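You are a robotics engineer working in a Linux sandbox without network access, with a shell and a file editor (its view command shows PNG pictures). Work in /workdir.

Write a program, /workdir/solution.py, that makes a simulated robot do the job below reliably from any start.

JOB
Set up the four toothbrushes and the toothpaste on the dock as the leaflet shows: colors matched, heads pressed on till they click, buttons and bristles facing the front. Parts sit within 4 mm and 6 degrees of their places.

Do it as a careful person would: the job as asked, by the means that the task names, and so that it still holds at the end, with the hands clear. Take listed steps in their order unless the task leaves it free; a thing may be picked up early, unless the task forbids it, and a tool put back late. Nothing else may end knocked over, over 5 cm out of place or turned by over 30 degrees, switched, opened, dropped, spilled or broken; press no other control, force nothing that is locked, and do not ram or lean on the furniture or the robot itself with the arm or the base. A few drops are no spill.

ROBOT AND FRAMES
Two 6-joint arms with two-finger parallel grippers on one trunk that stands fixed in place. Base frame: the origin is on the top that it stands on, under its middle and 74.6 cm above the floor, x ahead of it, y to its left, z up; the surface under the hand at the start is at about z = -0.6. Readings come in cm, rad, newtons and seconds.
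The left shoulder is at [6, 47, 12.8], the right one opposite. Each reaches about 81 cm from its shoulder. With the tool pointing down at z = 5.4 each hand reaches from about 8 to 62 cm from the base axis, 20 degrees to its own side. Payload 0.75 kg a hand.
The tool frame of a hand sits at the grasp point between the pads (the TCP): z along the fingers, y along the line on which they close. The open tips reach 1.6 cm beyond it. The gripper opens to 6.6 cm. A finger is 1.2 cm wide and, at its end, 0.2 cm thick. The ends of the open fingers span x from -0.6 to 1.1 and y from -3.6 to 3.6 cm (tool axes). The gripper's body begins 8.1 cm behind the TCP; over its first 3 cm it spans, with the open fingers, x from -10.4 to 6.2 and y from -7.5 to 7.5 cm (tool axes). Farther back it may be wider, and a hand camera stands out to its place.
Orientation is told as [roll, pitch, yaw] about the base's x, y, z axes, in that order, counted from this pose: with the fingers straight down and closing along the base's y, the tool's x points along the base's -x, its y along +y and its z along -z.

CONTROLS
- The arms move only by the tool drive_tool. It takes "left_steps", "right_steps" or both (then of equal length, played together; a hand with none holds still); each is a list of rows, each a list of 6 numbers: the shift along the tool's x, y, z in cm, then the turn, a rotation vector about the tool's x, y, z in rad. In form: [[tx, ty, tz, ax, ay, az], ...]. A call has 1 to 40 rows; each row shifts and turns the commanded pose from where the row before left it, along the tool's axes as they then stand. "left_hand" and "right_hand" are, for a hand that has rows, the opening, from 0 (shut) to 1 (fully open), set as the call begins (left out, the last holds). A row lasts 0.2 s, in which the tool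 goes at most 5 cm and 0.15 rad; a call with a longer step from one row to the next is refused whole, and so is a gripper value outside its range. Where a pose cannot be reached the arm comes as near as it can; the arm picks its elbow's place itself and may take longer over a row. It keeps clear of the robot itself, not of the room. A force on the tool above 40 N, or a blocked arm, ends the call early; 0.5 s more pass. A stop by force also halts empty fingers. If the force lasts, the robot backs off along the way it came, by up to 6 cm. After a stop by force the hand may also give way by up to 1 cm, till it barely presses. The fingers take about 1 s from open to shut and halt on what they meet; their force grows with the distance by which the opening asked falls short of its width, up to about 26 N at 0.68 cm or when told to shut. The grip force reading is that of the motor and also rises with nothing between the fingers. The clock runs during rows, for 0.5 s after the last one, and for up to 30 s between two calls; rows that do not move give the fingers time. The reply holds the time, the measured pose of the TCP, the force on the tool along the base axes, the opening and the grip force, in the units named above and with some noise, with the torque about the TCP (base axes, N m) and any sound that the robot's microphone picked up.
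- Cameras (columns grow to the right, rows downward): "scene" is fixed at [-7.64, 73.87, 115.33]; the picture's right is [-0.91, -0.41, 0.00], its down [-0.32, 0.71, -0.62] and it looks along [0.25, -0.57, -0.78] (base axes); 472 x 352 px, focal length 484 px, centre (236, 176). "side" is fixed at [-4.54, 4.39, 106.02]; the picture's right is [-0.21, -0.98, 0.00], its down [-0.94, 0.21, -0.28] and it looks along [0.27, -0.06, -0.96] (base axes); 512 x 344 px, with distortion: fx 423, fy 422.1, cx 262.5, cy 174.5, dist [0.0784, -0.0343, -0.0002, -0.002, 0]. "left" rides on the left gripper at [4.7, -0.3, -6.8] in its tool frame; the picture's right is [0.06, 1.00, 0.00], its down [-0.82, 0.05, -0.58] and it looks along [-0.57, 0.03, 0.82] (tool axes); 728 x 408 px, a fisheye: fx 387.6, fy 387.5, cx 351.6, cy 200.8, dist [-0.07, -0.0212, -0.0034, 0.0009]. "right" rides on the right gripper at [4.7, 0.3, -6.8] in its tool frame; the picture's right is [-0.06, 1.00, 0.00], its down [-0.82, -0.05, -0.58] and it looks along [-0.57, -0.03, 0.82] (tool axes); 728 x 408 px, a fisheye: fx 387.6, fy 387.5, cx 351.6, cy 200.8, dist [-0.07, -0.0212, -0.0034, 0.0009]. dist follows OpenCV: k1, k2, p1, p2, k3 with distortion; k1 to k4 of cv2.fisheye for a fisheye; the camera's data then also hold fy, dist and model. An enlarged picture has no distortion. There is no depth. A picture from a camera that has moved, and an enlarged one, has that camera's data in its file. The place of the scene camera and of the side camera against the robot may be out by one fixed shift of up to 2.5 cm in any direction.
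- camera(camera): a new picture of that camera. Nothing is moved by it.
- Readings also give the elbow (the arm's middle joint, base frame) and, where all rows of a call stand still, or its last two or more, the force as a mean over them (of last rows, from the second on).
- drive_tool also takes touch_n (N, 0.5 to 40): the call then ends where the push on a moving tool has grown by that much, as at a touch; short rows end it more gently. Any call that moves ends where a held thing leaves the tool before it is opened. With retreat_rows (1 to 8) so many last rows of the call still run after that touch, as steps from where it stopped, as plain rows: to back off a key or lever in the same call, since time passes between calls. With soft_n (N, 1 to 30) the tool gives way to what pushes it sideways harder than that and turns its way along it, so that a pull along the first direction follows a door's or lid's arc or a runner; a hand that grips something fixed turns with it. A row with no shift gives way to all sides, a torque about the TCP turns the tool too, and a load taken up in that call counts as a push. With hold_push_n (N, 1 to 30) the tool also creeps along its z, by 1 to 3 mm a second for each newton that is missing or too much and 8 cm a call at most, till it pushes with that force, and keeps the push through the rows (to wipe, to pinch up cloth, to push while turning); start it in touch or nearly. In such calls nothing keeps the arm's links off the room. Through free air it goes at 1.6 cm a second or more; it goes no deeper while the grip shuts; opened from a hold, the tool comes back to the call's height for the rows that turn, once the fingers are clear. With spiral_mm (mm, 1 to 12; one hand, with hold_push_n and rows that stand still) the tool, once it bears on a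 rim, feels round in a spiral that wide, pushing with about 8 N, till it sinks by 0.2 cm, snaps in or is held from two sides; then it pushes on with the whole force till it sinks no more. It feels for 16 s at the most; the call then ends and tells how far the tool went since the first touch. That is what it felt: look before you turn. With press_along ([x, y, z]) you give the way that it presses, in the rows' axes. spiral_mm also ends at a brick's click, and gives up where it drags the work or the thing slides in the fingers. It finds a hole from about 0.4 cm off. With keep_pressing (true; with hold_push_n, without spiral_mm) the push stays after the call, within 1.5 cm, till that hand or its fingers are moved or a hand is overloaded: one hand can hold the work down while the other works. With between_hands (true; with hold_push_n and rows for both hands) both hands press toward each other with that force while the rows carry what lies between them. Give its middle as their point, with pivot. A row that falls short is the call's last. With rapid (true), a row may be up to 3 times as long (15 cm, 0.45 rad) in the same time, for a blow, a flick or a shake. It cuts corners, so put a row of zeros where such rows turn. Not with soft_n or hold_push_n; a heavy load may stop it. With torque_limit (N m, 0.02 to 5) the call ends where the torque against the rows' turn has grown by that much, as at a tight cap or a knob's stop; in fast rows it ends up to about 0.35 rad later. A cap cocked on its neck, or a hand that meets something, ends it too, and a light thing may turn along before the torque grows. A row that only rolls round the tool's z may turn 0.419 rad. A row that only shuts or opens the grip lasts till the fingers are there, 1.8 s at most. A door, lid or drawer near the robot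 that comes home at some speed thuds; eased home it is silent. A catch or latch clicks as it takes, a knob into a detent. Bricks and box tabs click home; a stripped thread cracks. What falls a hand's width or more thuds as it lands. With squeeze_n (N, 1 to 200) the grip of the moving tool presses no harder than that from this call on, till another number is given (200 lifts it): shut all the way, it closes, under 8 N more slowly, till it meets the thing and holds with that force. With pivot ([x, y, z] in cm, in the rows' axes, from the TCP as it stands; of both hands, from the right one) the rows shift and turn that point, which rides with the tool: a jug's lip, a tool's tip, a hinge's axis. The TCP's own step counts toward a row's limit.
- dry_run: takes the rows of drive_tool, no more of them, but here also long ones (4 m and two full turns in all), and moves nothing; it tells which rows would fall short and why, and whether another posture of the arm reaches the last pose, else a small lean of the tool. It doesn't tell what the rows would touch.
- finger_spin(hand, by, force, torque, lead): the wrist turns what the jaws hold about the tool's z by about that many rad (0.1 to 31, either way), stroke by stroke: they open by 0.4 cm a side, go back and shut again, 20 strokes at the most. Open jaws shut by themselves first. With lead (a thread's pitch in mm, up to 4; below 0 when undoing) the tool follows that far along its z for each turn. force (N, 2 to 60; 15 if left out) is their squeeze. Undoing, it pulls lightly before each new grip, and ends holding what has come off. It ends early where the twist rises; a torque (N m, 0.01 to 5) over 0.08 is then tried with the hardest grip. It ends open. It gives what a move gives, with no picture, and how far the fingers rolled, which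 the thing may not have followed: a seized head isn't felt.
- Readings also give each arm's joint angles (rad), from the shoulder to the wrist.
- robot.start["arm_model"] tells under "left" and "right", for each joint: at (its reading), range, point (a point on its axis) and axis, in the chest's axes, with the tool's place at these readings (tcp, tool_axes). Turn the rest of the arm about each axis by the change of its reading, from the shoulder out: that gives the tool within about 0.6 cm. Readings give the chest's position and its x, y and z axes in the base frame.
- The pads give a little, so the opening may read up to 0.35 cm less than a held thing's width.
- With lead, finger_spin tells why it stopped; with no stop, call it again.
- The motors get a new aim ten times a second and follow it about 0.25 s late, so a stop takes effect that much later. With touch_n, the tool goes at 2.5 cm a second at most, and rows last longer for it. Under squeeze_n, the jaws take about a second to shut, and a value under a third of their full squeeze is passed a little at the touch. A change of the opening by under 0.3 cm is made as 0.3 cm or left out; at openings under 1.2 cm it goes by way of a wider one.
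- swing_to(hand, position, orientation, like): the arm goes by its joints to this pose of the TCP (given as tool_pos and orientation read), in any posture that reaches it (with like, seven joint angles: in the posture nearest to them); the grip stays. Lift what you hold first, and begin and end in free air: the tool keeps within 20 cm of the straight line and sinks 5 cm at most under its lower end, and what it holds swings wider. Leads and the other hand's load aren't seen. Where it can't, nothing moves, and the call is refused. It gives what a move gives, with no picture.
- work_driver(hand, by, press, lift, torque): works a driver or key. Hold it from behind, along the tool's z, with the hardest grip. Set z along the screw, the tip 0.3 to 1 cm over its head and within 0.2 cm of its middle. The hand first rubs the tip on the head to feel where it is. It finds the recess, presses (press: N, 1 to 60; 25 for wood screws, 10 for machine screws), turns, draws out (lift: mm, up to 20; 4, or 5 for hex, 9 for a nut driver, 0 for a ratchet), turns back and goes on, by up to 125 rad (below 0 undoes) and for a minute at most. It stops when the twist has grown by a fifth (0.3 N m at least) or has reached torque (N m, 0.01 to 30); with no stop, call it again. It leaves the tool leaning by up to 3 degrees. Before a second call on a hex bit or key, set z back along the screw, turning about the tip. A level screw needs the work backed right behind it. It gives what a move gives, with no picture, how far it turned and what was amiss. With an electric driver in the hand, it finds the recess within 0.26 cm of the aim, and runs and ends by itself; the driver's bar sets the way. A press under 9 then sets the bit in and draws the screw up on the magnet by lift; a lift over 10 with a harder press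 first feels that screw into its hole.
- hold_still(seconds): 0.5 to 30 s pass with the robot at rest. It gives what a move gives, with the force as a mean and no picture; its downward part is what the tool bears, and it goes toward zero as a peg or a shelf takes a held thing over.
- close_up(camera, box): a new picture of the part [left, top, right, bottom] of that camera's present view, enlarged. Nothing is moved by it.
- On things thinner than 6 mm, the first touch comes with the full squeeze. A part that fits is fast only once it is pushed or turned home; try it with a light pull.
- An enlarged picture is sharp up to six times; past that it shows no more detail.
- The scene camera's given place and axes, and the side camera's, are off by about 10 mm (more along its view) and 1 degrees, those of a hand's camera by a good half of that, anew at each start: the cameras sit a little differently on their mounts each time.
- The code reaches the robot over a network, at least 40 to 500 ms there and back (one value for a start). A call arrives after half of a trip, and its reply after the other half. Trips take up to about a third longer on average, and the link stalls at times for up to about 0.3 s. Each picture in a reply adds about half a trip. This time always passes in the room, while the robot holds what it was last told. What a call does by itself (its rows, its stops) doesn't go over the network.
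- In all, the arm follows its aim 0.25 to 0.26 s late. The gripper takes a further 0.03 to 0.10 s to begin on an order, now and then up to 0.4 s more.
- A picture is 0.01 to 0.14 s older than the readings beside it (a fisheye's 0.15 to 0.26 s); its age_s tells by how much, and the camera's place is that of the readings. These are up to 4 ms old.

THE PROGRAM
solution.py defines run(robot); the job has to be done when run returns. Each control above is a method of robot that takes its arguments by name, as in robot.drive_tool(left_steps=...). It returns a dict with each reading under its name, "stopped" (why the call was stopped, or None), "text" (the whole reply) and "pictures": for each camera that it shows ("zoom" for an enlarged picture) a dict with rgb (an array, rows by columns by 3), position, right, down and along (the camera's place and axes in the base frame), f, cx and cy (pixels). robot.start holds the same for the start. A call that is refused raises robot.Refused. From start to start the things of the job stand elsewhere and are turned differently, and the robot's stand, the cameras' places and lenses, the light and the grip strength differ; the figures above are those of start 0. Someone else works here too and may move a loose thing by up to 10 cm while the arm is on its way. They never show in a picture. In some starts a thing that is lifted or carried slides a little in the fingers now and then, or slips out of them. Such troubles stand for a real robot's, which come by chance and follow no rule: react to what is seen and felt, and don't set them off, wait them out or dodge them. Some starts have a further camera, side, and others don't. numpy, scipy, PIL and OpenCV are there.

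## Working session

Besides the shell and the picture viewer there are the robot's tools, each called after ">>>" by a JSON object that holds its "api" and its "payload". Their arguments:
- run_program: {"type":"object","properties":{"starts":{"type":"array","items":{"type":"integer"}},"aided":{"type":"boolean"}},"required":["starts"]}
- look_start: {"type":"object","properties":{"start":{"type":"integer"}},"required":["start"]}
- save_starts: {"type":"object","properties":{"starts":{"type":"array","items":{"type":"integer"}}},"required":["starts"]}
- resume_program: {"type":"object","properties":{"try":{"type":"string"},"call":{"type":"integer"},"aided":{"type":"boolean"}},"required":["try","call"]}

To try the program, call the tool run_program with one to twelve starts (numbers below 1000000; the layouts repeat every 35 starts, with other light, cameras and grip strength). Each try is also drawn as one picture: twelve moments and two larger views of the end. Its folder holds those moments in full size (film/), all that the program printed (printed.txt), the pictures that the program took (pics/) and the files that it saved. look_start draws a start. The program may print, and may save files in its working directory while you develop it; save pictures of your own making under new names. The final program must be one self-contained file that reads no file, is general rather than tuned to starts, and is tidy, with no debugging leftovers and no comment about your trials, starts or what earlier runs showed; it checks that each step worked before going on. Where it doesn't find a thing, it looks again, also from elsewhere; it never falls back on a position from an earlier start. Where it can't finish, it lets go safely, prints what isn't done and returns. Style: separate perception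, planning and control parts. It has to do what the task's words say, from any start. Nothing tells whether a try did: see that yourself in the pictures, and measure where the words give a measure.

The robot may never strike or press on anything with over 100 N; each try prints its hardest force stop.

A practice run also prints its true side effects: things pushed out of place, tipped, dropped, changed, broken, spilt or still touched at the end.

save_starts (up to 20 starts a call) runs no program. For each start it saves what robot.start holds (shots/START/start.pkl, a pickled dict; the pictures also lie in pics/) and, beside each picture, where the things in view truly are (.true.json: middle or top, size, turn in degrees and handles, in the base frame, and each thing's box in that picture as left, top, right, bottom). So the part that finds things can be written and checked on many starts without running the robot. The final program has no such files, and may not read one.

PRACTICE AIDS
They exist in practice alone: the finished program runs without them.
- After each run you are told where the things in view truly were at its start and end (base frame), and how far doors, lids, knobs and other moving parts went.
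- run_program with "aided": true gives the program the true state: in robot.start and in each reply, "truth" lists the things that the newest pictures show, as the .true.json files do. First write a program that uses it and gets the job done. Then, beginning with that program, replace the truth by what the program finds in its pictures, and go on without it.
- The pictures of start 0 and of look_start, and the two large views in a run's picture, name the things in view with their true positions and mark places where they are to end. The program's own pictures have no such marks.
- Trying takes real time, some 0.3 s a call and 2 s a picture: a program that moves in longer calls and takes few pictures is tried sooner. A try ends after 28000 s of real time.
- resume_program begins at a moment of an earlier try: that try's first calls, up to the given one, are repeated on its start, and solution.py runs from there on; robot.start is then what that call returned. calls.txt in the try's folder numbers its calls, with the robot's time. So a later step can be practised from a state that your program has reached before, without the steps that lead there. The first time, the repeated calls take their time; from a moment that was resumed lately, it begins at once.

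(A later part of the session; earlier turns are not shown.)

View /workdir/view/a.png

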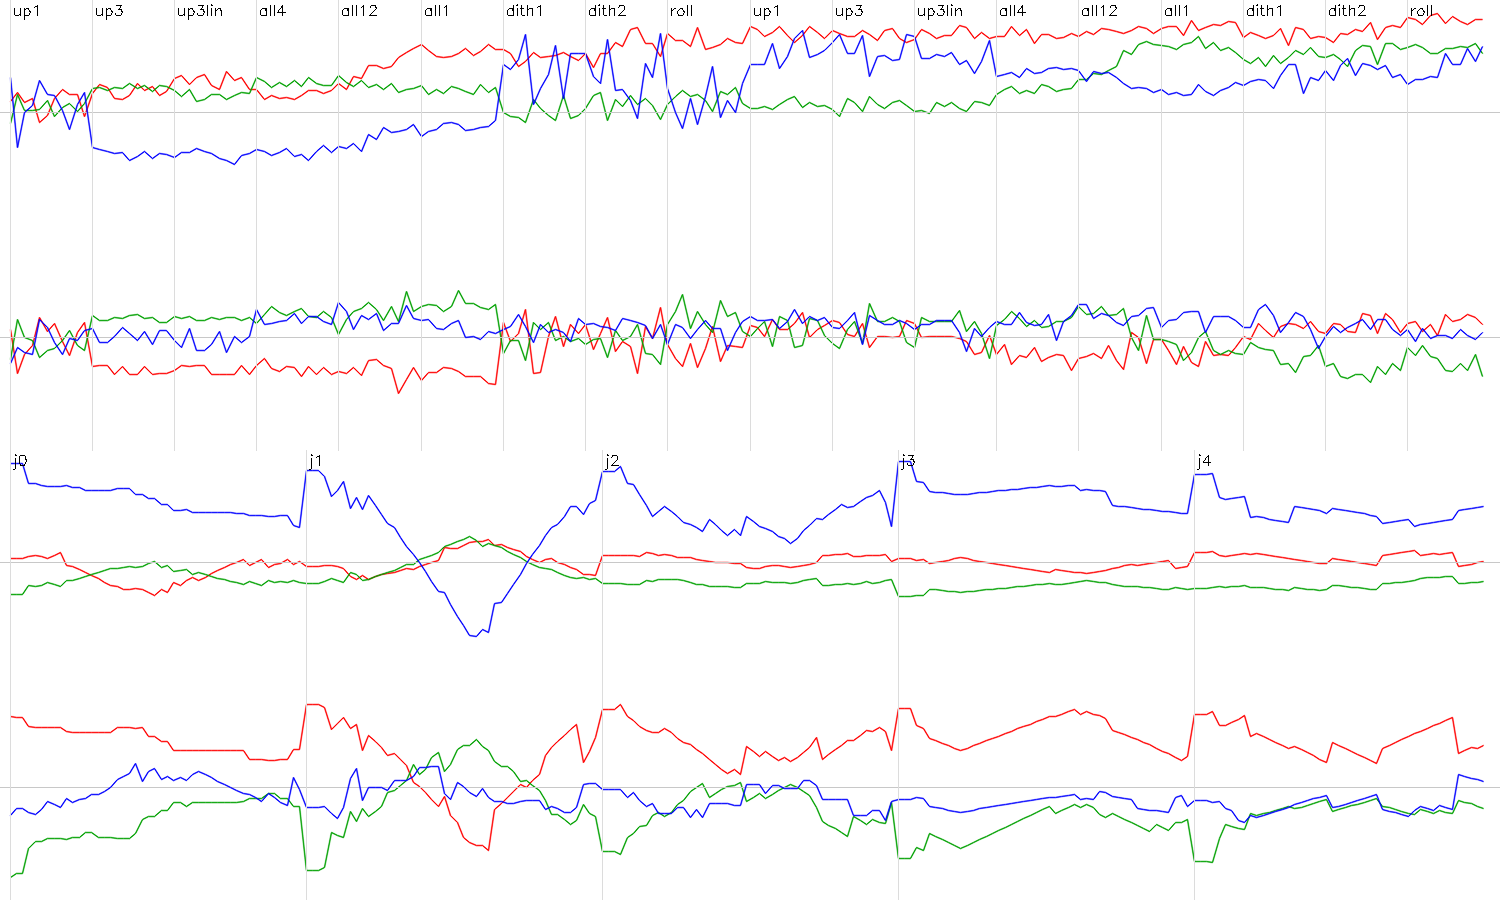

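```bash
cd /workdir; ls src dev; wc -l src/*; cat src/70_control.py
```

```text
dev:
__pycache__
body.pkl
build.py
c4.pkl
c4.py
c5.py
c6.pkl
c6.py
cal.pkl
cal1.py
cal2.py
cal3.py
calib.pkl
cp.py
e_all.py
e_dry.py
e_find.py
e_fr.py
e_h.py
e_step.py
e_survey.py
e_x.py
ed.py
g_dock.py
g_fing.py
g_hand.py
g_handle.py
g_head.py
g_parts.py
geo.py
hooks.py
k0.py
layouts.py
leaf10.pkl
leaf5.pkl
lib.py
limit.txt
m0.py
m1.py
m2.py
m3.py
mock.py
mont.py
resume.txt
steps.txt
sv.py
t.py
t2.py
t3.py
tr.py
why.py

src:
00_geometry.py
05_arm.py
10_shapes.py
15_models.py
20_view.py
30_fit.py
35_search.py
37_detect.py
38_spin.py
39_calibration.py
50_paths.py
55_grasps.py
70_control.py
80_job.py
90_job.py
   128 src/00_geometry.py
    76 src/05_arm.py
   141 src/10_shapes.py
   202 src/15_models.py
   104 src/20_view.py
    89 src/30_fit.py
    79 src/35_search.py
    88 src/37_detect.py
    43 src/38_spin.py
    72 src/39_calibration.py
   125 src/50_paths.py
   151 src/55_grasps.py
   184 src/70_control.py
   259 src/80_job.py
   240 src/90_job.py
  1981 total
# ======================================================================================
# Control
# ======================================================================================

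class Arm:
    """One arm with its gripper and camera.  `aim` is the commanded posture, `q` the one that is read."""

    # The soft joints stop short of their aim: by SAG for each N m of weight, and by friction against their way.
    SAG = np.array([0, 2.7, 2.3, 10, 10, 0]) * 1e-3
    LOAD_FRICTION = np.array([0, 1.1, 0.8, 0, 0, 0]) * 1e-3
    FRICTION = np.array([2, 5.2, 3, 2.5, 2.5, 2.4]) * 1e-3
    EASE = np.array([4, 1, 2, 8, 8, 0]) * 1e-3  # how much each joint is used for fine moves

    def __init__(self, robot, side):
        self.robot, self.side = robot, side
        self.lens = robot.start['pictures'][side]
        shoulder = np.add(robot.start['arm_model'][side]['point'][1], robot.start['chest position'])
        self.nominal = Kinematics(shoulder + BASE_HEIGHT[:3, 3], inverse(self.read_tool(robot.start)) @ read_camera(self.lens))
        self.true = self.nominal
        self.note(robot.start)
        self.aim, self.way, self.trim = None, np.zeros(6), np.zeros(6)
        self.white = np.ones(3)
        self.load = self.in_hand = self.stance = None

    def read_tool(self, reply):
        pose = shift(reply[f'{self.side}_tool_pos'])
        pose[:3, :3] = Rotation.from_euler('xyz', reply[f'{self.side}_orientation']).as_matrix()
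        return BASE_HEIGHT @ pose @ DOWN

    def note(self, reply):
        self.reply = reply
        self.q = self.nominal.angles(self.read_tool(reply))
        self.width = reply[f'{self.side}_width']

    @property
    def tool(self):
        return self.true.tool(self.q)

    @property
    def load_pose(self):
        return self.tool @ self.in_hand

    def lead(self, q, way):
        """How far the aim has to lie ahead of the joint angles q, for joints that go the given ways."""
        elbow, wrist, tool = self.nominal.links(q[..., None, :] + np.vstack([np.eye(6), np.zeros(6)]) * 1e-4)
        energy = 0.088 * (elbow[..., 2, 3] - tool[..., 2, 0]) + 0.083 * wrist[..., 2, 3] + 0.034 * tool[..., 2, 3]
        torque = (energy[..., :6] - energy[..., 6:]) / 1e-4
        return self.SAG * torque + way * (self.LOAD_FRICTION * np.abs(torque) + self.FRICTION)

    def take_aim(self):
        """Command the present posture outright: the aim is not known at the start or after a stop."""
        self.aim = self.q + self.lead(self.q, 0)
        pose = inverse(BASE_HEIGHT) @ self.nominal.tool(self.aim) @ DOWN
        self.note(self.robot.swing_to(
            hand=self.side, position=pose[:3, 3].tolist(), like=np.insert(self.aim * MIRROR[self.side], 2, 0).tolist(),
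            orientation=Rotation.from_matrix(pose[:3, :3]).as_euler('xyz').tolist()))

    def send(self, aims, **options):
        """Play the aims, one in each row."""
        for first in range(0, len(aims), 40):
            poses = self.nominal.tool(np.vstack([self.aim, aims[first:first + 40]]))
            rows = to_twist(inverse(poses[:-1]) @ poses[1:]).round(6)
            self.note(self.robot.drive_tool(**{f'{self.side}_steps': rows.tolist()}, **options))
            self.aim = aims[first:first + 40][-1]
            reason = self.reply['stopped'] or 'out of reach' * ('out of reach' in self.reply['text'])
            if reason:
                self.take_aim()
                raise Setback(f'the {self.side} arm was stopped: {reason}')

    def follow(self, path, pace=1.0):
        """Go through the joint angles of a path, easing in and out."""
        path = np.vstack([np.linspace(a, b, 12, endpoint=False) for a, b in zip(path, path[1:])] + [path[-1]])
        poses = self.nominal.tool(path)
        steps = to_twist(inverse(poses[:-1]) @ poses[1:])
        effort = np.max([norm(steps[:, :3]) / 3.6, norm(steps[:, 3:]) / 0.115, np.abs(np.diff(path, axis=0)).max(1) / 0.2], 0)
        progress = np.r_[0, np.cumsum(effort + 1e-9)] / pace
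        count = int(progress[-1] + 3)
        speeds = np.minimum(np.minimum(np.arange(1, count + 1) / 2, (count - 0.5 - np.arange(count)) / 3), 1)
        marks = np.r_[np.cumsum(speeds) / speeds.sum(), 1]
        q = np.array([np.interp(marks * progress[-1], progress, joint) for joint in path.T]).T
        ways, turning_point = [], self.q
        for row in q:
            moved = np.abs(row - turning_point) > 0.001
            self.way = np.where(moved, np.sign(row - turning_point), self.way)
            turning_point = np.where(moved, row, turning_point)
            ways.append(self.way)
        self.send(self.shorten(q + self.lead(q, np.array(ways)) + self.trim))
        self.trim = np.clip(self.trim + 0.6 * np.clip(path[-1] - self.q, -0.008, 0.008), -0.025, 0.025)

    def shorten(self, aims):
        """Split the steps between aims that are too long for a row."""
        aims = np.vstack([self.aim, aims])
        poses = self.nominal.tool(aims)
        steps = to_twist(inverse(poses[:-1]) @ poses[1:])
        counts = 1 + np.maximum(norm(steps[:, :3]) / 4.8, norm(steps[:, 3:]) / 0.145).astype(int)
        return np.vstack([np.linspace(a, b, count + 1)[1:] for a, b, count in zip(aims, aims[1:], counts)])

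    def line(self, *tools):
        """Joint angles along straight lines from the present pose through the given ones."""
        poses = np.vstack([between(a, b, np.linspace(0.2, 1, 5)) for a, b in zip((self.tool,) + tools, tools)])
        path = np.vstack([self.q, self.true.angles(poses)])
        if not np.abs(np.diff(path, axis=0)).max() < 0.7:
            raise Setback(f'the {self.side} arm cannot go straight there')
        return path

    def slide(self, *tools, pace=0.5):
        self.follow(self.line(*tools), pace)

    def creep(self, step, rows=1):
        """Turn some joints a little, rather too little than too much; friction keeps the others where they are."""
        way = np.where(step == 0, self.way, np.sign(step))
        aim = self.aim + step + 0.65 * (self.lead(self.q, way) - self.lead(self.q, self.way))
        self.way = way
        self.send(np.vstack([np.linspace(self.aim, aim, rows + 1)[1:], aim]))

    def nudge(self, point, goal, within):
        """Bring a point that rides with the tool to a goal close by, `within` being given along each axis."""
        for _ in range(7):
            miss = (goal - apply(self.tool, point[None])[0]) / within
            if norm(miss) < 1:
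                break
            levers = self.true.levers(self.q, point) / within * self.EASE[:, None]
            shares = levers @ np.linalg.solve(levers.T @ levers + 0.1 * np.eye(3), miss)
            self.creep(np.clip(shares, -2, 2) * self.EASE * (np.abs(shares) * norm(levers) > 0.3))
            LOG('    nudge', miss * within, goal - apply(self.tool, point[None])[0])

    def sink(self, depth):
        """Lower the hand by the shoulder alone, so that it keeps its line."""
        floor = self.tool[2, 3] - depth
        for _ in range(2):
            if self.tool[2, 3] > floor + 0.1:
                self.creep(np.eye(6)[1] * (floor - self.tool[2, 3]) / self.true.levers(self.q, PINCH)[1, 2], 4)

    def bear_down(self, tool, force):
        """Aim so that the hand, held in this pose, presses straight down with the force (N)."""
        q = self.true.angles(tool)
        torque = -force * self.true.levers(q, np.zeros(3))[:, 2] / 100
        self.way = np.sign(self.true.angles(up(-0.1) @ tool) - q) * (force > 0)
        self.send(np.linspace(self.aim, q + self.lead(q, self.way) + self.trim + self.SAG * torque, 4)[1:])

    def grip(self, opening, **options):
        self.send(self.aim[None], **{f'{self.side}_hand': float(np.clip(opening / FULL_OPENING, 0, 1))}, **options)

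    def balls(self):
        """Balls that cover the hand as it is, with its load."""
        balls = hand_balls(self.width)
        if self.load:
            heights = np.arange(0.35, self.load.shape.height, 1.0)
            balls = np.vstack([balls, np.c_[apply(self.in_hand, on_axis(heights)), self.load.shape.radius(heights)]])
        return balls

    def sees(self, q, points):
        """Which points the camera has in its picture, past the fingers and the load, from each of the postures."""
        window = View({'rgb': np.zeros((114, 142, 3)), 'f': 100, 'cx': 71, 'cy': 57}, self.true.mount, self.white)
        for corners in finger_hulls(self.width) + ([apply(self.in_hand, self.load.shape.corners)] if self.load else []):
            window.paint(window.free, corners, 0)
        return window.shows(apply(inverse(self.true.tool(q)), points))

    def look(self, points=None, breadth=0.54):
        """A view through the hand's camera: enlarged round the points, or else a share of its whole breadth."""
        height, width = self.lens['rgb'].shape[:2]
        pixels = np.c_[self.lens['cx'] + np.array([-0.5, 0.5]) * breadth * width, [0, height]]
        if points is not None:
            local = apply(inverse(self.true.camera(self.q)), points)
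            angle = np.minimum(np.arctan2(norm(local[:, :2]), local[:, 2]), 1.2)
            bent = angle * np.polyval([*self.lens['dist'][::-1], 1], angle ** 2)
            pixels = unit(local[:, :2]) * bent[:, None] * self.lens['f'] + [self.lens['cx'], self.lens['cy']]
        low = np.clip(pixels.min(0) - 8, 0, [width - 80, height - 80])
        high = np.clip(pixels.max(0) + 8, low + 80, [width, height])
        picture = self.robot.close_up(camera=self.side, box=[int(edge) for edge in (*low, *high)])['pictures']['zoom']
        self.q = self.nominal.angles(read_camera(picture) @ inverse(self.nominal.mount))
        view = View(picture, self.true.camera(self.q), self.white)
        for corners in finger_hulls(self.width):
            view.paint(view.free, apply(self.tool, corners), 0, 0.008 * view.f)
        return view


BASE_HEIGHT = up(0.6)


def read_camera(picture):
    pose = shift(picture['position'])
    pose[:3, :3] = Rotation.from_matrix(np.array([picture['right'], picture['down'], picture['along']]).T).as_matrix()
    return BASE_HEIGHT @ pose
```

```bash
cd /workdir; cat src/80_job.py src/90_job.py
```

```text
# ======================================================================================
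# The robot at its table: moving about and looking
# ======================================================================================

ABOVE_ALL = 19.0
UPWARD = np.array([0, 0, 1.0])


class Cell:
    """Moves the arms safely and keeps the scene up to date."""

    REST = np.array([0, -0.7, 1.7, 0, 1.7, 0])

    def __init__(self, robot):
        self.arms = {side: Arm(robot, side) for side in SIDES}
        self.scene = Scene({side: arm.nominal.base[:3, 3] for side, arm in self.arms.items()})

    @property
    def holder(self):
        return next((arm for arm in self.arms.values() if arm.load), None)

    def space(self, arm, balls=None, without=()):
        """An arm's room; while a thing is missing, the hand has to stay above all."""
        other = SIDES[1 - SIDES.index(arm.side)]
        solids = self.scene.solids(without) + [(PARKED_ARM, self.scene.bases[other])]
        if self.scene.leaflet.pose is None:
            solids.append((Shape('unseen').box([52, -70, 0], [99, 70, 30]), np.eye(4)))
        return Space(arm.true, solids, arm.balls() if balls is None else balls, ABOVE_ALL * bool(self.scene.missing()))

    def travel(self, arm, q):
        if not in_range(q):
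            raise Setback(f'the {arm.side} arm cannot reach there')
        if np.abs(q - arm.q).max() > 0.01:
            for other in self.arms.values():
                if other is not arm:
                    self.park(other)
            arm.follow(self.space(arm).path(arm.q, q), 0.8 if arm.load else 1)

    def park(self, arm):
        if np.abs(arm.q - self.REST).max() > 0.1:
            arm.follow(self.space(arm).path(arm.q, self.REST))

    def open_wide(self, arm):
        """Take empty fingers out of their camera's way."""
        if not arm.load and arm.width < 6 and self.space(arm, hand_balls(FULL_OPENING)).room(arm.q[None])[0] > 1:
            arm.grip(FULL_OPENING)

    def wake(self):
        """Lift both hands over everything and draw them back."""
        for arm in self.arms.values():
            arm.take_aim()
            arm.grip(FULL_OPENING)
            inward = (arm.true.base - arm.tool)[:3, 3] * [1, 1, 0]
            rise = max(30 - arm.tool[2, 3], 1)
            arm.slide(shift(unit(inward) * max(norm(inward) - 30, 0) + [0, 0, rise]) @ arm.tool, pace=1)

    def calibrate(self):
        """Sight the dock from many sides with each hand, to learn where the hands and cameras truly are.

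        Returns the views that were taken."""
        calibration = Calibration({side: arm.nominal for side, arm in self.arms.items()})
        dock, taken, hint = self.scene.dock, [], np.array([31.0, 4, 0])
        plate = DOCK.probes[:, :2].reshape(-1, 3)
        for side, arm in self.arms.items():
            sightings, whites = calibration.sightings[side], []
            for attempt in range(40):
                if dock.pose is None:
                    targets = hint + RANDOM.normal(0, min(1.5 * attempt, 9), (1, 3)) * [1, 1, 0]
                    q = vantages(self.space(arm), targets, (36, 42), (40, 88))
                    cost = arm.true.camera(q)[:, 2, 2] - 3 * arm.sees(q, around(targets, 12)).mean(1)
                else:
                    q = vantages(self.space(arm), dock.middle[None], (26, 40), (40, 88))
                    cost = (0.5 * norm(q - arm.q) - 25 * arm.sees(q, apply(dock.pose, plate)).mean(1)
                            - np.linalg.slogdet(calibration.doubt(side, q) + calibration.NOISE)[1])
                try:
                    self.travel(arm, q[cheapest(cost + RANDOM.normal(0, 0.3 * (attempt - len(sightings)), len(q)))])
                except Setback:
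                    continue
                view = arm.look(breadth=0.74)
                taken.append((view, arm, arm.q))
                fits = [find_large([view], dock, slack=(1.1, 0.06))] if len(sightings) < 3 else []
                if dock.pose is not None:
                    doubt = calibration.doubt(side, arm.q) + 9 * calibration.NOISE
                    fits.append(fit_shape([view], DOCK, dock.pose, doubt, tries=80))
                fit = max(fits, key=lambda fit: fit.score)
                LOG('cal', side, len(q), fit.score, fit.shown)
                if fit.good(0.5):
                    hint = fit.pose[:3, 3]
                if fit.score > 0.65 and fit.shown > (0.9 if len(sightings) < 3 else 0.6):
                    calibration.add_dock(side, arm.q, view, fit)
                    whites.extend(view.pixels_at(apply(fit.pose, plate)))
                    if len(sightings) == 9:
                        calibration.add_fingertips(side, [view for view, _, _ in taken[-9:]])
                    dock.pose = calibration.dock_pose() if any(calibration.sightings.values()) else None
                    for each in self.arms.values():
                        each.true = calibration.kinematics(each.side)
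                if len(sightings) == 9:
                    arm.white[:] = np.median(whites, 0)
                    break
            else:
                raise Setback('the dock was not found')
        for view, arm, q in taken:
            view.place(arm.true.camera(q))
        LOG('state', calibration.state, 'cost', (calibration.misfits(calibration.state) ** 2).sum() / 2)
        return [view for view, _, _ in taken]

    def search(self, views=()):
        """Look from ever new places, first where the missing things are likeliest, till all are found."""
        scene, views = self.scene, deque(views, 12)
        points = np.pad(grid(*WORK_AREA, 4), ((0, 0), (0, 1)), constant_values=2)
        seen = np.zeros(len(points))
        glimpses = []
        for _ in range(45):
            for thing in (scene.dock, scene.leaflet, scene.tray):
                if thing.pose is None and views:
                    fit = find_large(views, thing, scene.screens())
                    LOG('large', thing.name, fit.score, fit.shown)
                    thing.pose = fit.pose if fit.score > 0.5 and fit.shown > 0.5 else None
            if not scene.missing():
                return
            worth = 0.2 ** seen * sum(np.exp(-norm(points - [30, 0, 0]) / 30) if thing.last_place is None else
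                                      np.exp(-norm((points - thing.last_place)[:, :2]) / 9) for thing in scene.missing())
            with suppress(Setback):
                arm = self.overlook(points, worth)
                views.append(arm.look())
                seen += (arm.sees(arm.q[None], points)[0] * sharpness(points, views[-1].eye)
                         * np.where(hidden(views[-1].eye, points, scene.screens()), 0.5, 1))
                SHOW('search', views[-1], (TRAY, scene.tray.pose), (LEAFLET, scene.leaflet.pose))
                if all(thing in scene.parts for thing in scene.missing()):
                    self.spot(arm, views[-1], glimpses)
        if scene.missing():
            raise Setback('not found: ' + ', '.join(thing.name for thing in scene.missing()))

    def overlook(self, points, worth):
        """Bring a camera to where it sees the points that are worth most; return its arm."""
        options = []
        for arm in self.arms.values():
            targets = RANDOM.choice(points, 200, p=worth / worth.sum())
            q = vantages(self.space(arm), targets, (28, 42), (45, 75))
            gain = (arm.sees(q, points) * sharpness(points, arm.true.camera(q)[:, None, :3, 3])) @ worth
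            options += zip(gain * (1 - 0.1 * norm(q - arm.q)), [arm] * len(q), q)
        _, arm, q = options[cheapest(np.array([-option[0] for option in options]))[0]]
        self.travel(arm, q)
        self.open_wide(arm)
        return arm

    def spot(self, arm, view, glimpses):
        """Look closely wherever a view may show a missing part, and note the parts that are there.

        A part that shows only faintly counts once it agrees with one of the `glimpses` from other places."""
        scene, earlier = self.scene, list(glimpses)
        for shape in (PASTE, HANDLE, RING, HEAD, COVER):
            kind = [part for part in scene.parts if part.shape is shape and not part.held and not part.done]
            for pose, cov in guesses(view, scene, shape):
                if all(part.pose is not None for part in kind) or overlaps(shape, pose, scene.solids([scene.tray])):
                    continue
                rough = fit_shape([view], shape, pose, cov, scene.screens(), tries=16)
                if rough.score < (0.42 if shape is COVER and tilt_of(pose) < 1 else 0.52) or rough.shown < 0.65:
                    continue
                close = arm.look(around(apply(rough.pose, shape.corners), 0.5))
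                fit = fit_shape([close], shape, rough.pose, cov / 2, scene.screens())
                colour = colour_of(close, shape, fit.pose) if fit.good(0.65) else None
                LOG('  guess', shape.name, tilt_of(pose) > 1, rough.score, fit.score, fit.shown, colour, fit.pose[:3, 3])
                SHOW('guess %s %.2f' % (shape.name, fit.score), close, (shape, fit.pose))
                alike = [part for part in kind if part.colour == colour]
                if not alike or overlaps(shape, fit.pose, scene.solids([scene.tray])):
                    continue
                part, middle = min(alike, key=lambda part: part.pose is not None), apply(fit.pose, shape.bounds).mean(0)
                glimpses.append(middle)
                if fit.score > 0.64 or any(norm(middle - glimpse) < 1 for glimpse in earlier):
                    part.pose, part.front_known = fit.pose, False

    def sight(self, thing, points, side=UPWARD, cone=45 * DEG, near=None):
        """Bring a camera to where it sees points of a thing well, if it can from within a cone round one side;
        return its arm.  A hand with a load does this itself, and close to the posture `near`."""
        middle, screens, options = points.mean(0), self.scene.screens([thing]), []
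        for arm in [self.holder] if self.holder else self.arms.values():
            first, space = arm.q if near is None else near, self.space(arm)
            q = np.vstack([first, vantages(space, middle[None], (16, 28), (15, 85)) if near is None else stand_offs(space, near)])
            eyes = arm.true.camera(q)[:, :3, 3]
            cost = ((0.4 if near is None else 2) * norm(q - first) + 8 * (1 - arm.sees(q, points).mean(1))
                    + 0.15 * np.maximum(norm(eyes - middle) - 22, 0)
                    + 5 * np.maximum(np.arccos(unit(eyes - middle) @ unit(side)) - cone, 0))
            options += [(cost[index] + 8 * hidden(eyes[index], points, screens).mean(), arm, q[index])
                        for index in np.argsort(cost)[:30]]
        _, arm, q = min(options, key=lambda option: option[0])
        self.travel(arm, q)
        return arm

    def refit(self, view, thing, slack=0.3):
        """Update a thing's pose from a view, if it shows there; it is lost if it plainly does not."""
        screens = self.scene.screens([thing]) + [(arm.load.shape, arm.load_pose) for arm in self.arms.values() if arm.load]
        fit = fit_again(view, thing, screens, slack)
        LOG('  refit', thing.name, fit.score, fit.shown, (fit.pose - thing.pose)[:3, 3], 'tilt %.1f' % (tilt_of(fit.pose) / DEG), DEV.compare(thing, fit.pose))
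        SHOW('refit', view, (thing.shape, fit.pose))
        if fit.good(0.25):
            thing.pose = fit.pose
        elif fit.score < 0.3 and fit.shown > 0.7 and not thing.done:
            thing.lose(thing.middle)
        return fit.good(0.25)

    def examine(self, thing):
        """Make sure that a thing, and all that is near it, still is where it was."""
        side, cone = UPWARD, (45 if tilt_of(thing.pose) < 1 else 25) * DEG
        for _ in range(3):
            arm = self.sight(thing, thing.corners, side=side, cone=cone)
            self.open_wide(arm)
            nearby = [other for other in self.scene.parts + [self.scene.tray]
                      if other is not thing and other.pose is not None and not other.done
                      and other.shape.distance(apply(inverse(other.pose), thing.middle[None]), 20)[0] < 10]
            if nearby:
                view = arm.look(around(np.vstack([other.corners for other in nearby]), 1))
                for other in nearby:
                    self.refit(view, other)
            if self.refit(arm.look(around(thing.corners, 1)), thing, 0.5):
                return
            if thing.pose is None:
                break
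            side, cone = np.r_[unit(RANDOM.normal(size=2)), 1], 20 * DEG
        else:
            thing.lose(thing.middle)
        raise Setback(f'the {thing.name} is not where it was')

    def find_open_end(self, cover):
        """Look at a lying cover from both ends, to tell which way round it is."""
        views = []
        for sign in (1, -1):
            arm = self.sight(cover, cover.corners, side=sign * cover.pose[:3, 2] + 0.9 * UPWARD, cone=10 * DEG)
            views.append(arm.look(around(cover.corners, 0.5)))
        fits = [[fit_shape([view], COVER, pose, spread(pose, pose, 0.25, 0.02), self.scene.screens()) for view in views]
                for pose in (cover.pose, cover.pose @ up(COVER.height) @ turn(0, np.pi))]
        LOG('  ends', [[round(fit.score, 2) for fit in pair] for pair in fits], [unit(view.eye - cover.middle) @ cover.pose[:3, 2] for view in views])
        cover.pose = max(fits, key=lambda pair: pair[0].score + pair[1].score)[1].pose

    def find_front(self, part):
        """Turn a handle's or head's pose to where its button or bristles are, as far as they can be seen."""
        shape, stands = part.shape, tilt_of(part.pose) < 1
        evidence, last_eye = np.zeros(len(TURNS)), np.zeros(3)
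        for attempt in range(4 if stands else 1):
            side, cone = UPWARD, 70 * DEG
            if stands and (attempt or part.front_known):
                side, cone = (0.45, 32 * DEG) if shape is HANDLE else (1.8, 42 * DEG)
                side = side * UPWARD - part.pose[:3, 1]
            arm = self.sight(part, around(apply(part.pose, FRONTS[shape][0]), 0.8), side=side, cone=cone)
            view = arm.look(part.corners)
            if norm(view.eye - last_eye) < 1 or not self.refit(view, part, 0.15):
                return
            last_eye = view.eye
            evidence += front_evidence(view, shape, part.colour, part.pose)
            best = np.argmax(evidence + 0.01 * sum(np.roll(evidence, index) for index in range(-8, 9)))
            found = evidence[best] > 0.25
            LOG('  front', attempt, best, evidence[best], evidence[0])
            if not part.front_known or (found and 1 < best < len(TURNS) - 1):
                part.pose, evidence, part.front_known = part.pose @ TURNS[best], np.roll(evidence, -best), False
            angle = fine_turn(view, shape, part.pose, self.scene.screens([part])) if found else None
            if angle is not None:
                part.pose, part.front_known = part.pose @ turn(2, angle), True
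                LOG('  fine', angle / DEG, DEV.compare(part, part.pose))
                return
# ======================================================================================
# The job
# ======================================================================================

class Job(Cell):
    """Takes, places, turns and presses the parts."""

    SQUARE = 2.5 * DEG

    def spaces_for(self, part):
        handling = HANDLING[part.shape]
        return {side: self.space(arm, hand_balls(handling.opening, handling.width), [part])
                for side, arm in self.arms.items()}

    def routes(self, part):
        """The direct route to a part's goal, then the one that may stop over on the table."""
        for count in (0, 4):
            yield Route(part.shape, self.spaces_for(part), np.array([part.goal] + free_spots(self.scene, count)))

    def take(self, arm, part, tool):
        """Close the fingers on a part, after a last look from close by."""
        handling, planned, middle = HANDLING[part.shape], part.pose, part.middle
        if abs(arm.width - handling.opening) > 0.3:
            arm.grip(handling.opening)
        self.travel(arm, arm.true.angles(tool @ shift(BACK_OFF)))
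        if not self.refit(arm.look(around(part.corners, 0.5)), part, 0.25) or norm(part.middle - middle) > 0.8:
            raise Setback(f'the {part.name} has moved')
        tool = part.pose @ inverse(planned) @ tool
        arm.slide(tool, pace=0.4)
        arm.nudge(PINCH, apply(tool, PINCH[None])[0], np.array([0.1, 0.1, 0.15]))
        LOG('  at', to_twist(inverse(tool) @ arm.tool))
        arm.grip(0, squeeze_n=handling.squeeze)
        LOG('  shut', arm.width, arm.reply[arm.side + '_grasp_force'])
        if abs(arm.width - handling.width) > 0.6:
            arm.grip(handling.opening)
            arm.slide(arm.tool @ shift(BACK_OFF))
            raise Setback(f'the fingers missed the {part.name}')
        arm.load, arm.stance, arm.in_hand = part, part.stance, centred(inverse(arm.tool) @ part.pose)
        part.held, part.pose = True, None

    def check_hold(self, arm, points=np.zeros((0, 3))):
        """See how the load sits in the fingers; return the view, which also shows the points."""
        part = arm.load
        for margin in (0.5, 3):
            if arm.width < 0.3:
                raise Setback(f'the {part.name} has slipped out')
            view = arm.look(np.vstack([around(apply(arm.load_pose, part.shape.corners), margin), points]))
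            fit = fit_in_hand(view, part.shape, arm.tool, arm.in_hand)
            LOG('  hold', fit.score, fit.shown, arm.width, to_twist(inverse(arm.tool @ shift(PINCH)) @ fit.pose @ inverse(arm.in_hand) @ shift(PINCH)), DEV.compare(part, fit.pose))
            SHOW('hold', view, (part.shape, fit.pose))
            if fit.score > (0.5 if margin < 1 else 0.4) and fit.shown > 0.1:
                arm.in_hand = inverse(arm.tool) @ fit.pose
                return view
        raise Setback(f'the {part.name} does not sit well in the fingers')

    def check_seat(self, arm, slack):
        """See the load and as much as shows of its seat in one picture, so that the arm's errors drop out."""
        part, support = arm.load, arm.load.support
        view = self.check_hold(arm, around(part.mouth, 5 if support.shape is DOCK else 0.6))
        stack = [other for other in self.scene.parts if other.support is support and support.shape is HANDLE]
        screens = self.scene.screens(stack + [support]) + [(part.shape, arm.load_pose)]
        doubt = spread(support.pose, shift(part.mouth.mean(0)), slack, [0.004, 0.004, slack / 15])
        fit = fit_shape([view], SEATS[part.shape], support.pose, doubt, screens)
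        LOG('  seat', fit.score, fit.shown, ((fit.pose - part.support.pose) @ part.seat @ up(HANDLING[part.shape].gate))[:3, 3], 'tilt %.1f' % (tilt_of(fit.pose) / DEG), 'eye', view.eye - part.goal[:3, 3])
        SHOW('hold', view, (part.shape, None), (SEATS[part.shape], fit.pose))
        if fit.good(0.08):
            support.pose = fit.pose
        return fit.good(0.08)

    def release(self, arm, pose):
        """Let go of the load, which should come to rest in the given pose; back off and see whether it did."""
        part = arm.load
        arm.load, part.held, part.pose = None, False, pose
        arm.grip(HANDLING[part.shape].opening)
        arm.slide(arm.tool @ shift(BACK_OFF))
        view = arm.look(around(part.corners, 2))
        if part.support.shape is HANDLE and part.sits(2):
            self.refit(view, part.support, 0.15)
        if not self.refit(view, part, 0.2) and part.pose is not None:
            self.examine(part)

    def pick(self, part):
        self.examine(part)
        if part.shape in FRONTS and not part.front_known:
            self.find_front(part)
        if part.shape is COVER and tilt_of(part.pose) > 1:
            self.find_open_end(part)
        if self.scene.missing():
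            raise Setback(f'something near the {part.name} has moved')
        plan = None
        for route in self.routes(part):
            with suppress(Setback):
                plan = route.pick(part, self.scene.ground(part.middle[None])[0, 2])
                if plan[0] < 6.5:
                    break
        if plan is None:
            raise Setback(f'the {part.name} cannot be taken where it is')
        arm, tool = self.arms[plan[1]], plan[2]
        LOG('PICK', part.name, *plan[:2], len(route.poses), 'pitch', np.arcsin(-tool[2, 2]) / DEG, tool[:3, 3], arm.true.angles(tool))
        self.take(arm, part, tool)
        arm.slide(up(3.5) @ arm.tool, pace=0.3)
        self.check_hold(arm)
        return arm, route

    def put(self, arm, route):
        """Bring the load to its seat, or else to the best spot on the table."""
        at_goal, target = route.place(arm.side, arm.in_hand, arm.stance)
        LOG('PUT', arm.load.name, at_goal, yaw_of(inverse(arm.load.goal) @ target) / DEG, 'hold', (inverse(arm.in_hand) @ shift(PINCH))[2, 3], 'flipped' * int(arm.in_hand[0, 2] > 0), np.arcsin(-arm.in_hand[2, 2]) / DEG, arm.true.angles(target @ inverse(arm.in_hand)))
        if at_goal:
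            target = self.seat(arm, turn(2, yaw_of(target)))
        else:
            self.travel(arm, arm.true.angles(up(1.8) @ target @ inverse(arm.in_hand)))
            self.check_hold(arm)
            for height in (0.7, 0.05):
                arm.slide(up(height) @ target @ inverse(arm.in_hand), pace=0.15)
        self.release(arm, target)

    def seat(self, arm, attitude):
        """Lower the load onto its seat; return its pose there."""
        part, handling = arm.load, HANDLING[arm.load.shape]

        def place(height):
            return apply(part.goal, np.array([[0, -handling.aside * (height > 3), height]]))[0]

        def lower(height):
            arm.slide(shift(place(height)) @ attitude @ inverse(arm.in_hand), pace=0.15)

        def height_now():
            self.check_hold(arm)
            LOG('  down', to_twist(inverse(shift(place(0)) @ attitude) @ arm.load_pose), arm.reply[arm.side + '_force'])
            return (arm.load_pose - part.goal)[2, 3]

        def hover():
            return arm.true.angles(shift(place(handling.rise + 1.4)) @ attitude @ inverse(arm.in_hand))

        self.sight(part.support, part.mouth, cone=np.pi, near=hover())
        if not self.check_seat(arm, 0.25):
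            self.examine(part.support)
        self.travel(arm, hover())
        self.check_hold(arm)
        for attempt in range(5):
            lower(handling.gate + 0.35)
            # The camera is least sure of distances, so further tries are spread along its line of sight.
            ahead = unit((arm.load_pose - arm.true.camera(arm.q))[:3, 3] * [1, 1, 0])
            scatter = ahead * (0, 0.14, -0.14, 0.28, -0.28)[attempt] + RANDOM.normal(0, 0.1, 3) * [1, 1, 0] * (part.setbacks > 0)
            self.line_up(arm, lambda: place(handling.gate) + scatter)
            arm.sink((arm.load_pose - part.goal)[2, 3] - handling.gate + 0.45)
            if height_now() < handling.gate - 0.2:
                lower(handling.lift + 0.05)
                if height_now() < handling.lift + 0.45:
                    return shift(place(handling.lift)) @ attitude
                break
            arm.slide(up(0.8) @ arm.tool, pace=0.3)
        arm.slide(up(handling.rise + 1.4 - (arm.load_pose - part.goal)[2, 3]) @ arm.tool, pace=0.3)
        raise Setback(f'the {part.name} did not go home')

    def line_up(self, arm, gate):
        """Nudge the load till it is seen that its foot will sink through the point that `gate` tells."""
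        play = HANDLING[arm.load.shape].play
        for _ in range(3):
            self.check_seat(arm, 0.1)
            foot = arm.load_pose[:3, 3]
            way = arm.true.levers(arm.q, arm.in_hand[:3, 3])[1]
            goal = gate() + way / way[2] * np.clip((foot - gate())[2], 0.25, 0.45)
            LOG('  over', foot - gate(), goal - foot)
            if norm((goal - foot) / [play, play, 0.25]) < 1:
                break
            arm.nudge(arm.in_hand[:3, 3], goal, np.array([0.6 * play, 0.6 * play, 0.15]))

    def twist(self, part):
        """Turn a part on its seat toward the front; a head that gets there is pressed on."""
        angle = -yaw_of(part.offset) if part.front_known or abs(yaw_of(part.offset)) > 0.5 else 1.0
        side, tool, stroke = plan_twist(self.spaces_for(part), part, angle)
        arm = self.arms[side]
        LOG('TWIST', part.name, side, angle / DEG, stroke / DEG, 'pitch', np.arcsin(-tool[2, 2]) / DEG, arm.true.angles(tool))
        self.take(arm, part, tool)
        pose = arm.load_pose
        arc = pose @ turn(2, np.linspace(0, stroke, 2 + int(abs(stroke) / 0.15))[1:]) @ inverse(arm.in_hand)
        arm.slide(*arc, pace=0.6)
        LOG('  turned', to_twist(inverse(pose @ turn(2, stroke)) @ arm.load_pose))
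        if part.shape is HEAD and abs(angle) < 15 * DEG and stroke == angle:
            part.clicked = self.press(arm, arc[-1])
            pose[2, 3] = part.goal[2, 3] if part.clicked else arm.load_pose[2, 3]
        self.release(arm, pose @ turn(2, yaw_of(inverse(pose) @ arm.load_pose)))

    def press(self, arm, tool):
        """Press the held head down harder and harder; tell whether it clicked."""
        clicked = False
        for force in (6, 12, 16, 20, 23, 26, 29, 32):
            arm.bear_down(up(arm.tool[2, 3] - tool[2, 3]) @ tool, force)
            clicked = 'snap' in str(arm.reply.get('heard'))
            LOG('  press', force, to_twist(shift(-tool[:3, 3]) @ arm.tool @ inverse(tool) @ shift(tool[:3, 3])), arm.reply[arm.side + '_force'], arm.width, arm.reply.get('heard'))
            if clicked or arm.tool[2, 3] < tool[2, 3] - 2:
                break
        arm.bear_down(arm.tool, 0)
        return clicked

    def advance(self, part):
        """Do the next thing that a part needs."""
        holder = self.holder
        if holder and holder.width < 0.3:
            holder.load.lose(holder.tool[:3, 3])
            holder.load = None
        elif self.scene.missing():
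            self.search()
        elif holder:
            self.put(holder, list(self.routes(holder.load))[-1])
        elif not part.sits(1.15 * HANDLING[part.shape].lift):
            self.put(*self.pick(part))
        elif part.shape not in FRONTS or part.clicked:
            part.done = True
        else:
            self.find_front(part)
            if part.pose is None:
                return
            if part.shape is HANDLE and part.front_known and abs(yaw_of(part.offset)) < self.SQUARE:
                part.done = True
            else:
                self.twist(part)

    def do_step(self, parts):
        """Seat the parts of one of the leaflet's steps, the one with the longest way first."""
        queue = [part for part in parts if not part.done]
        middle = np.mean([part.middle for part in parts if part.pose is not None], 0)
        queue.sort(key=lambda part: -norm(part.goal[:3, 3] - middle))
        for _ in range(25 * len(queue)):
            try:
                self.advance(queue[0])
            except Setback as setback:
                print(f'Trying anew: {setback}')
                LOG('SETBACK', setback)
                queue[0].setbacks += 1
                queue.append(queue.pop(0))
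            if queue[0].done:
                LOG('DONE', queue[0].name, to_twist(queue[0].offset), DEV.save(self, queue[0].name))
                queue.pop(0)
            if not queue:
                return
        if queue:
            raise Setback('too many tries')
```

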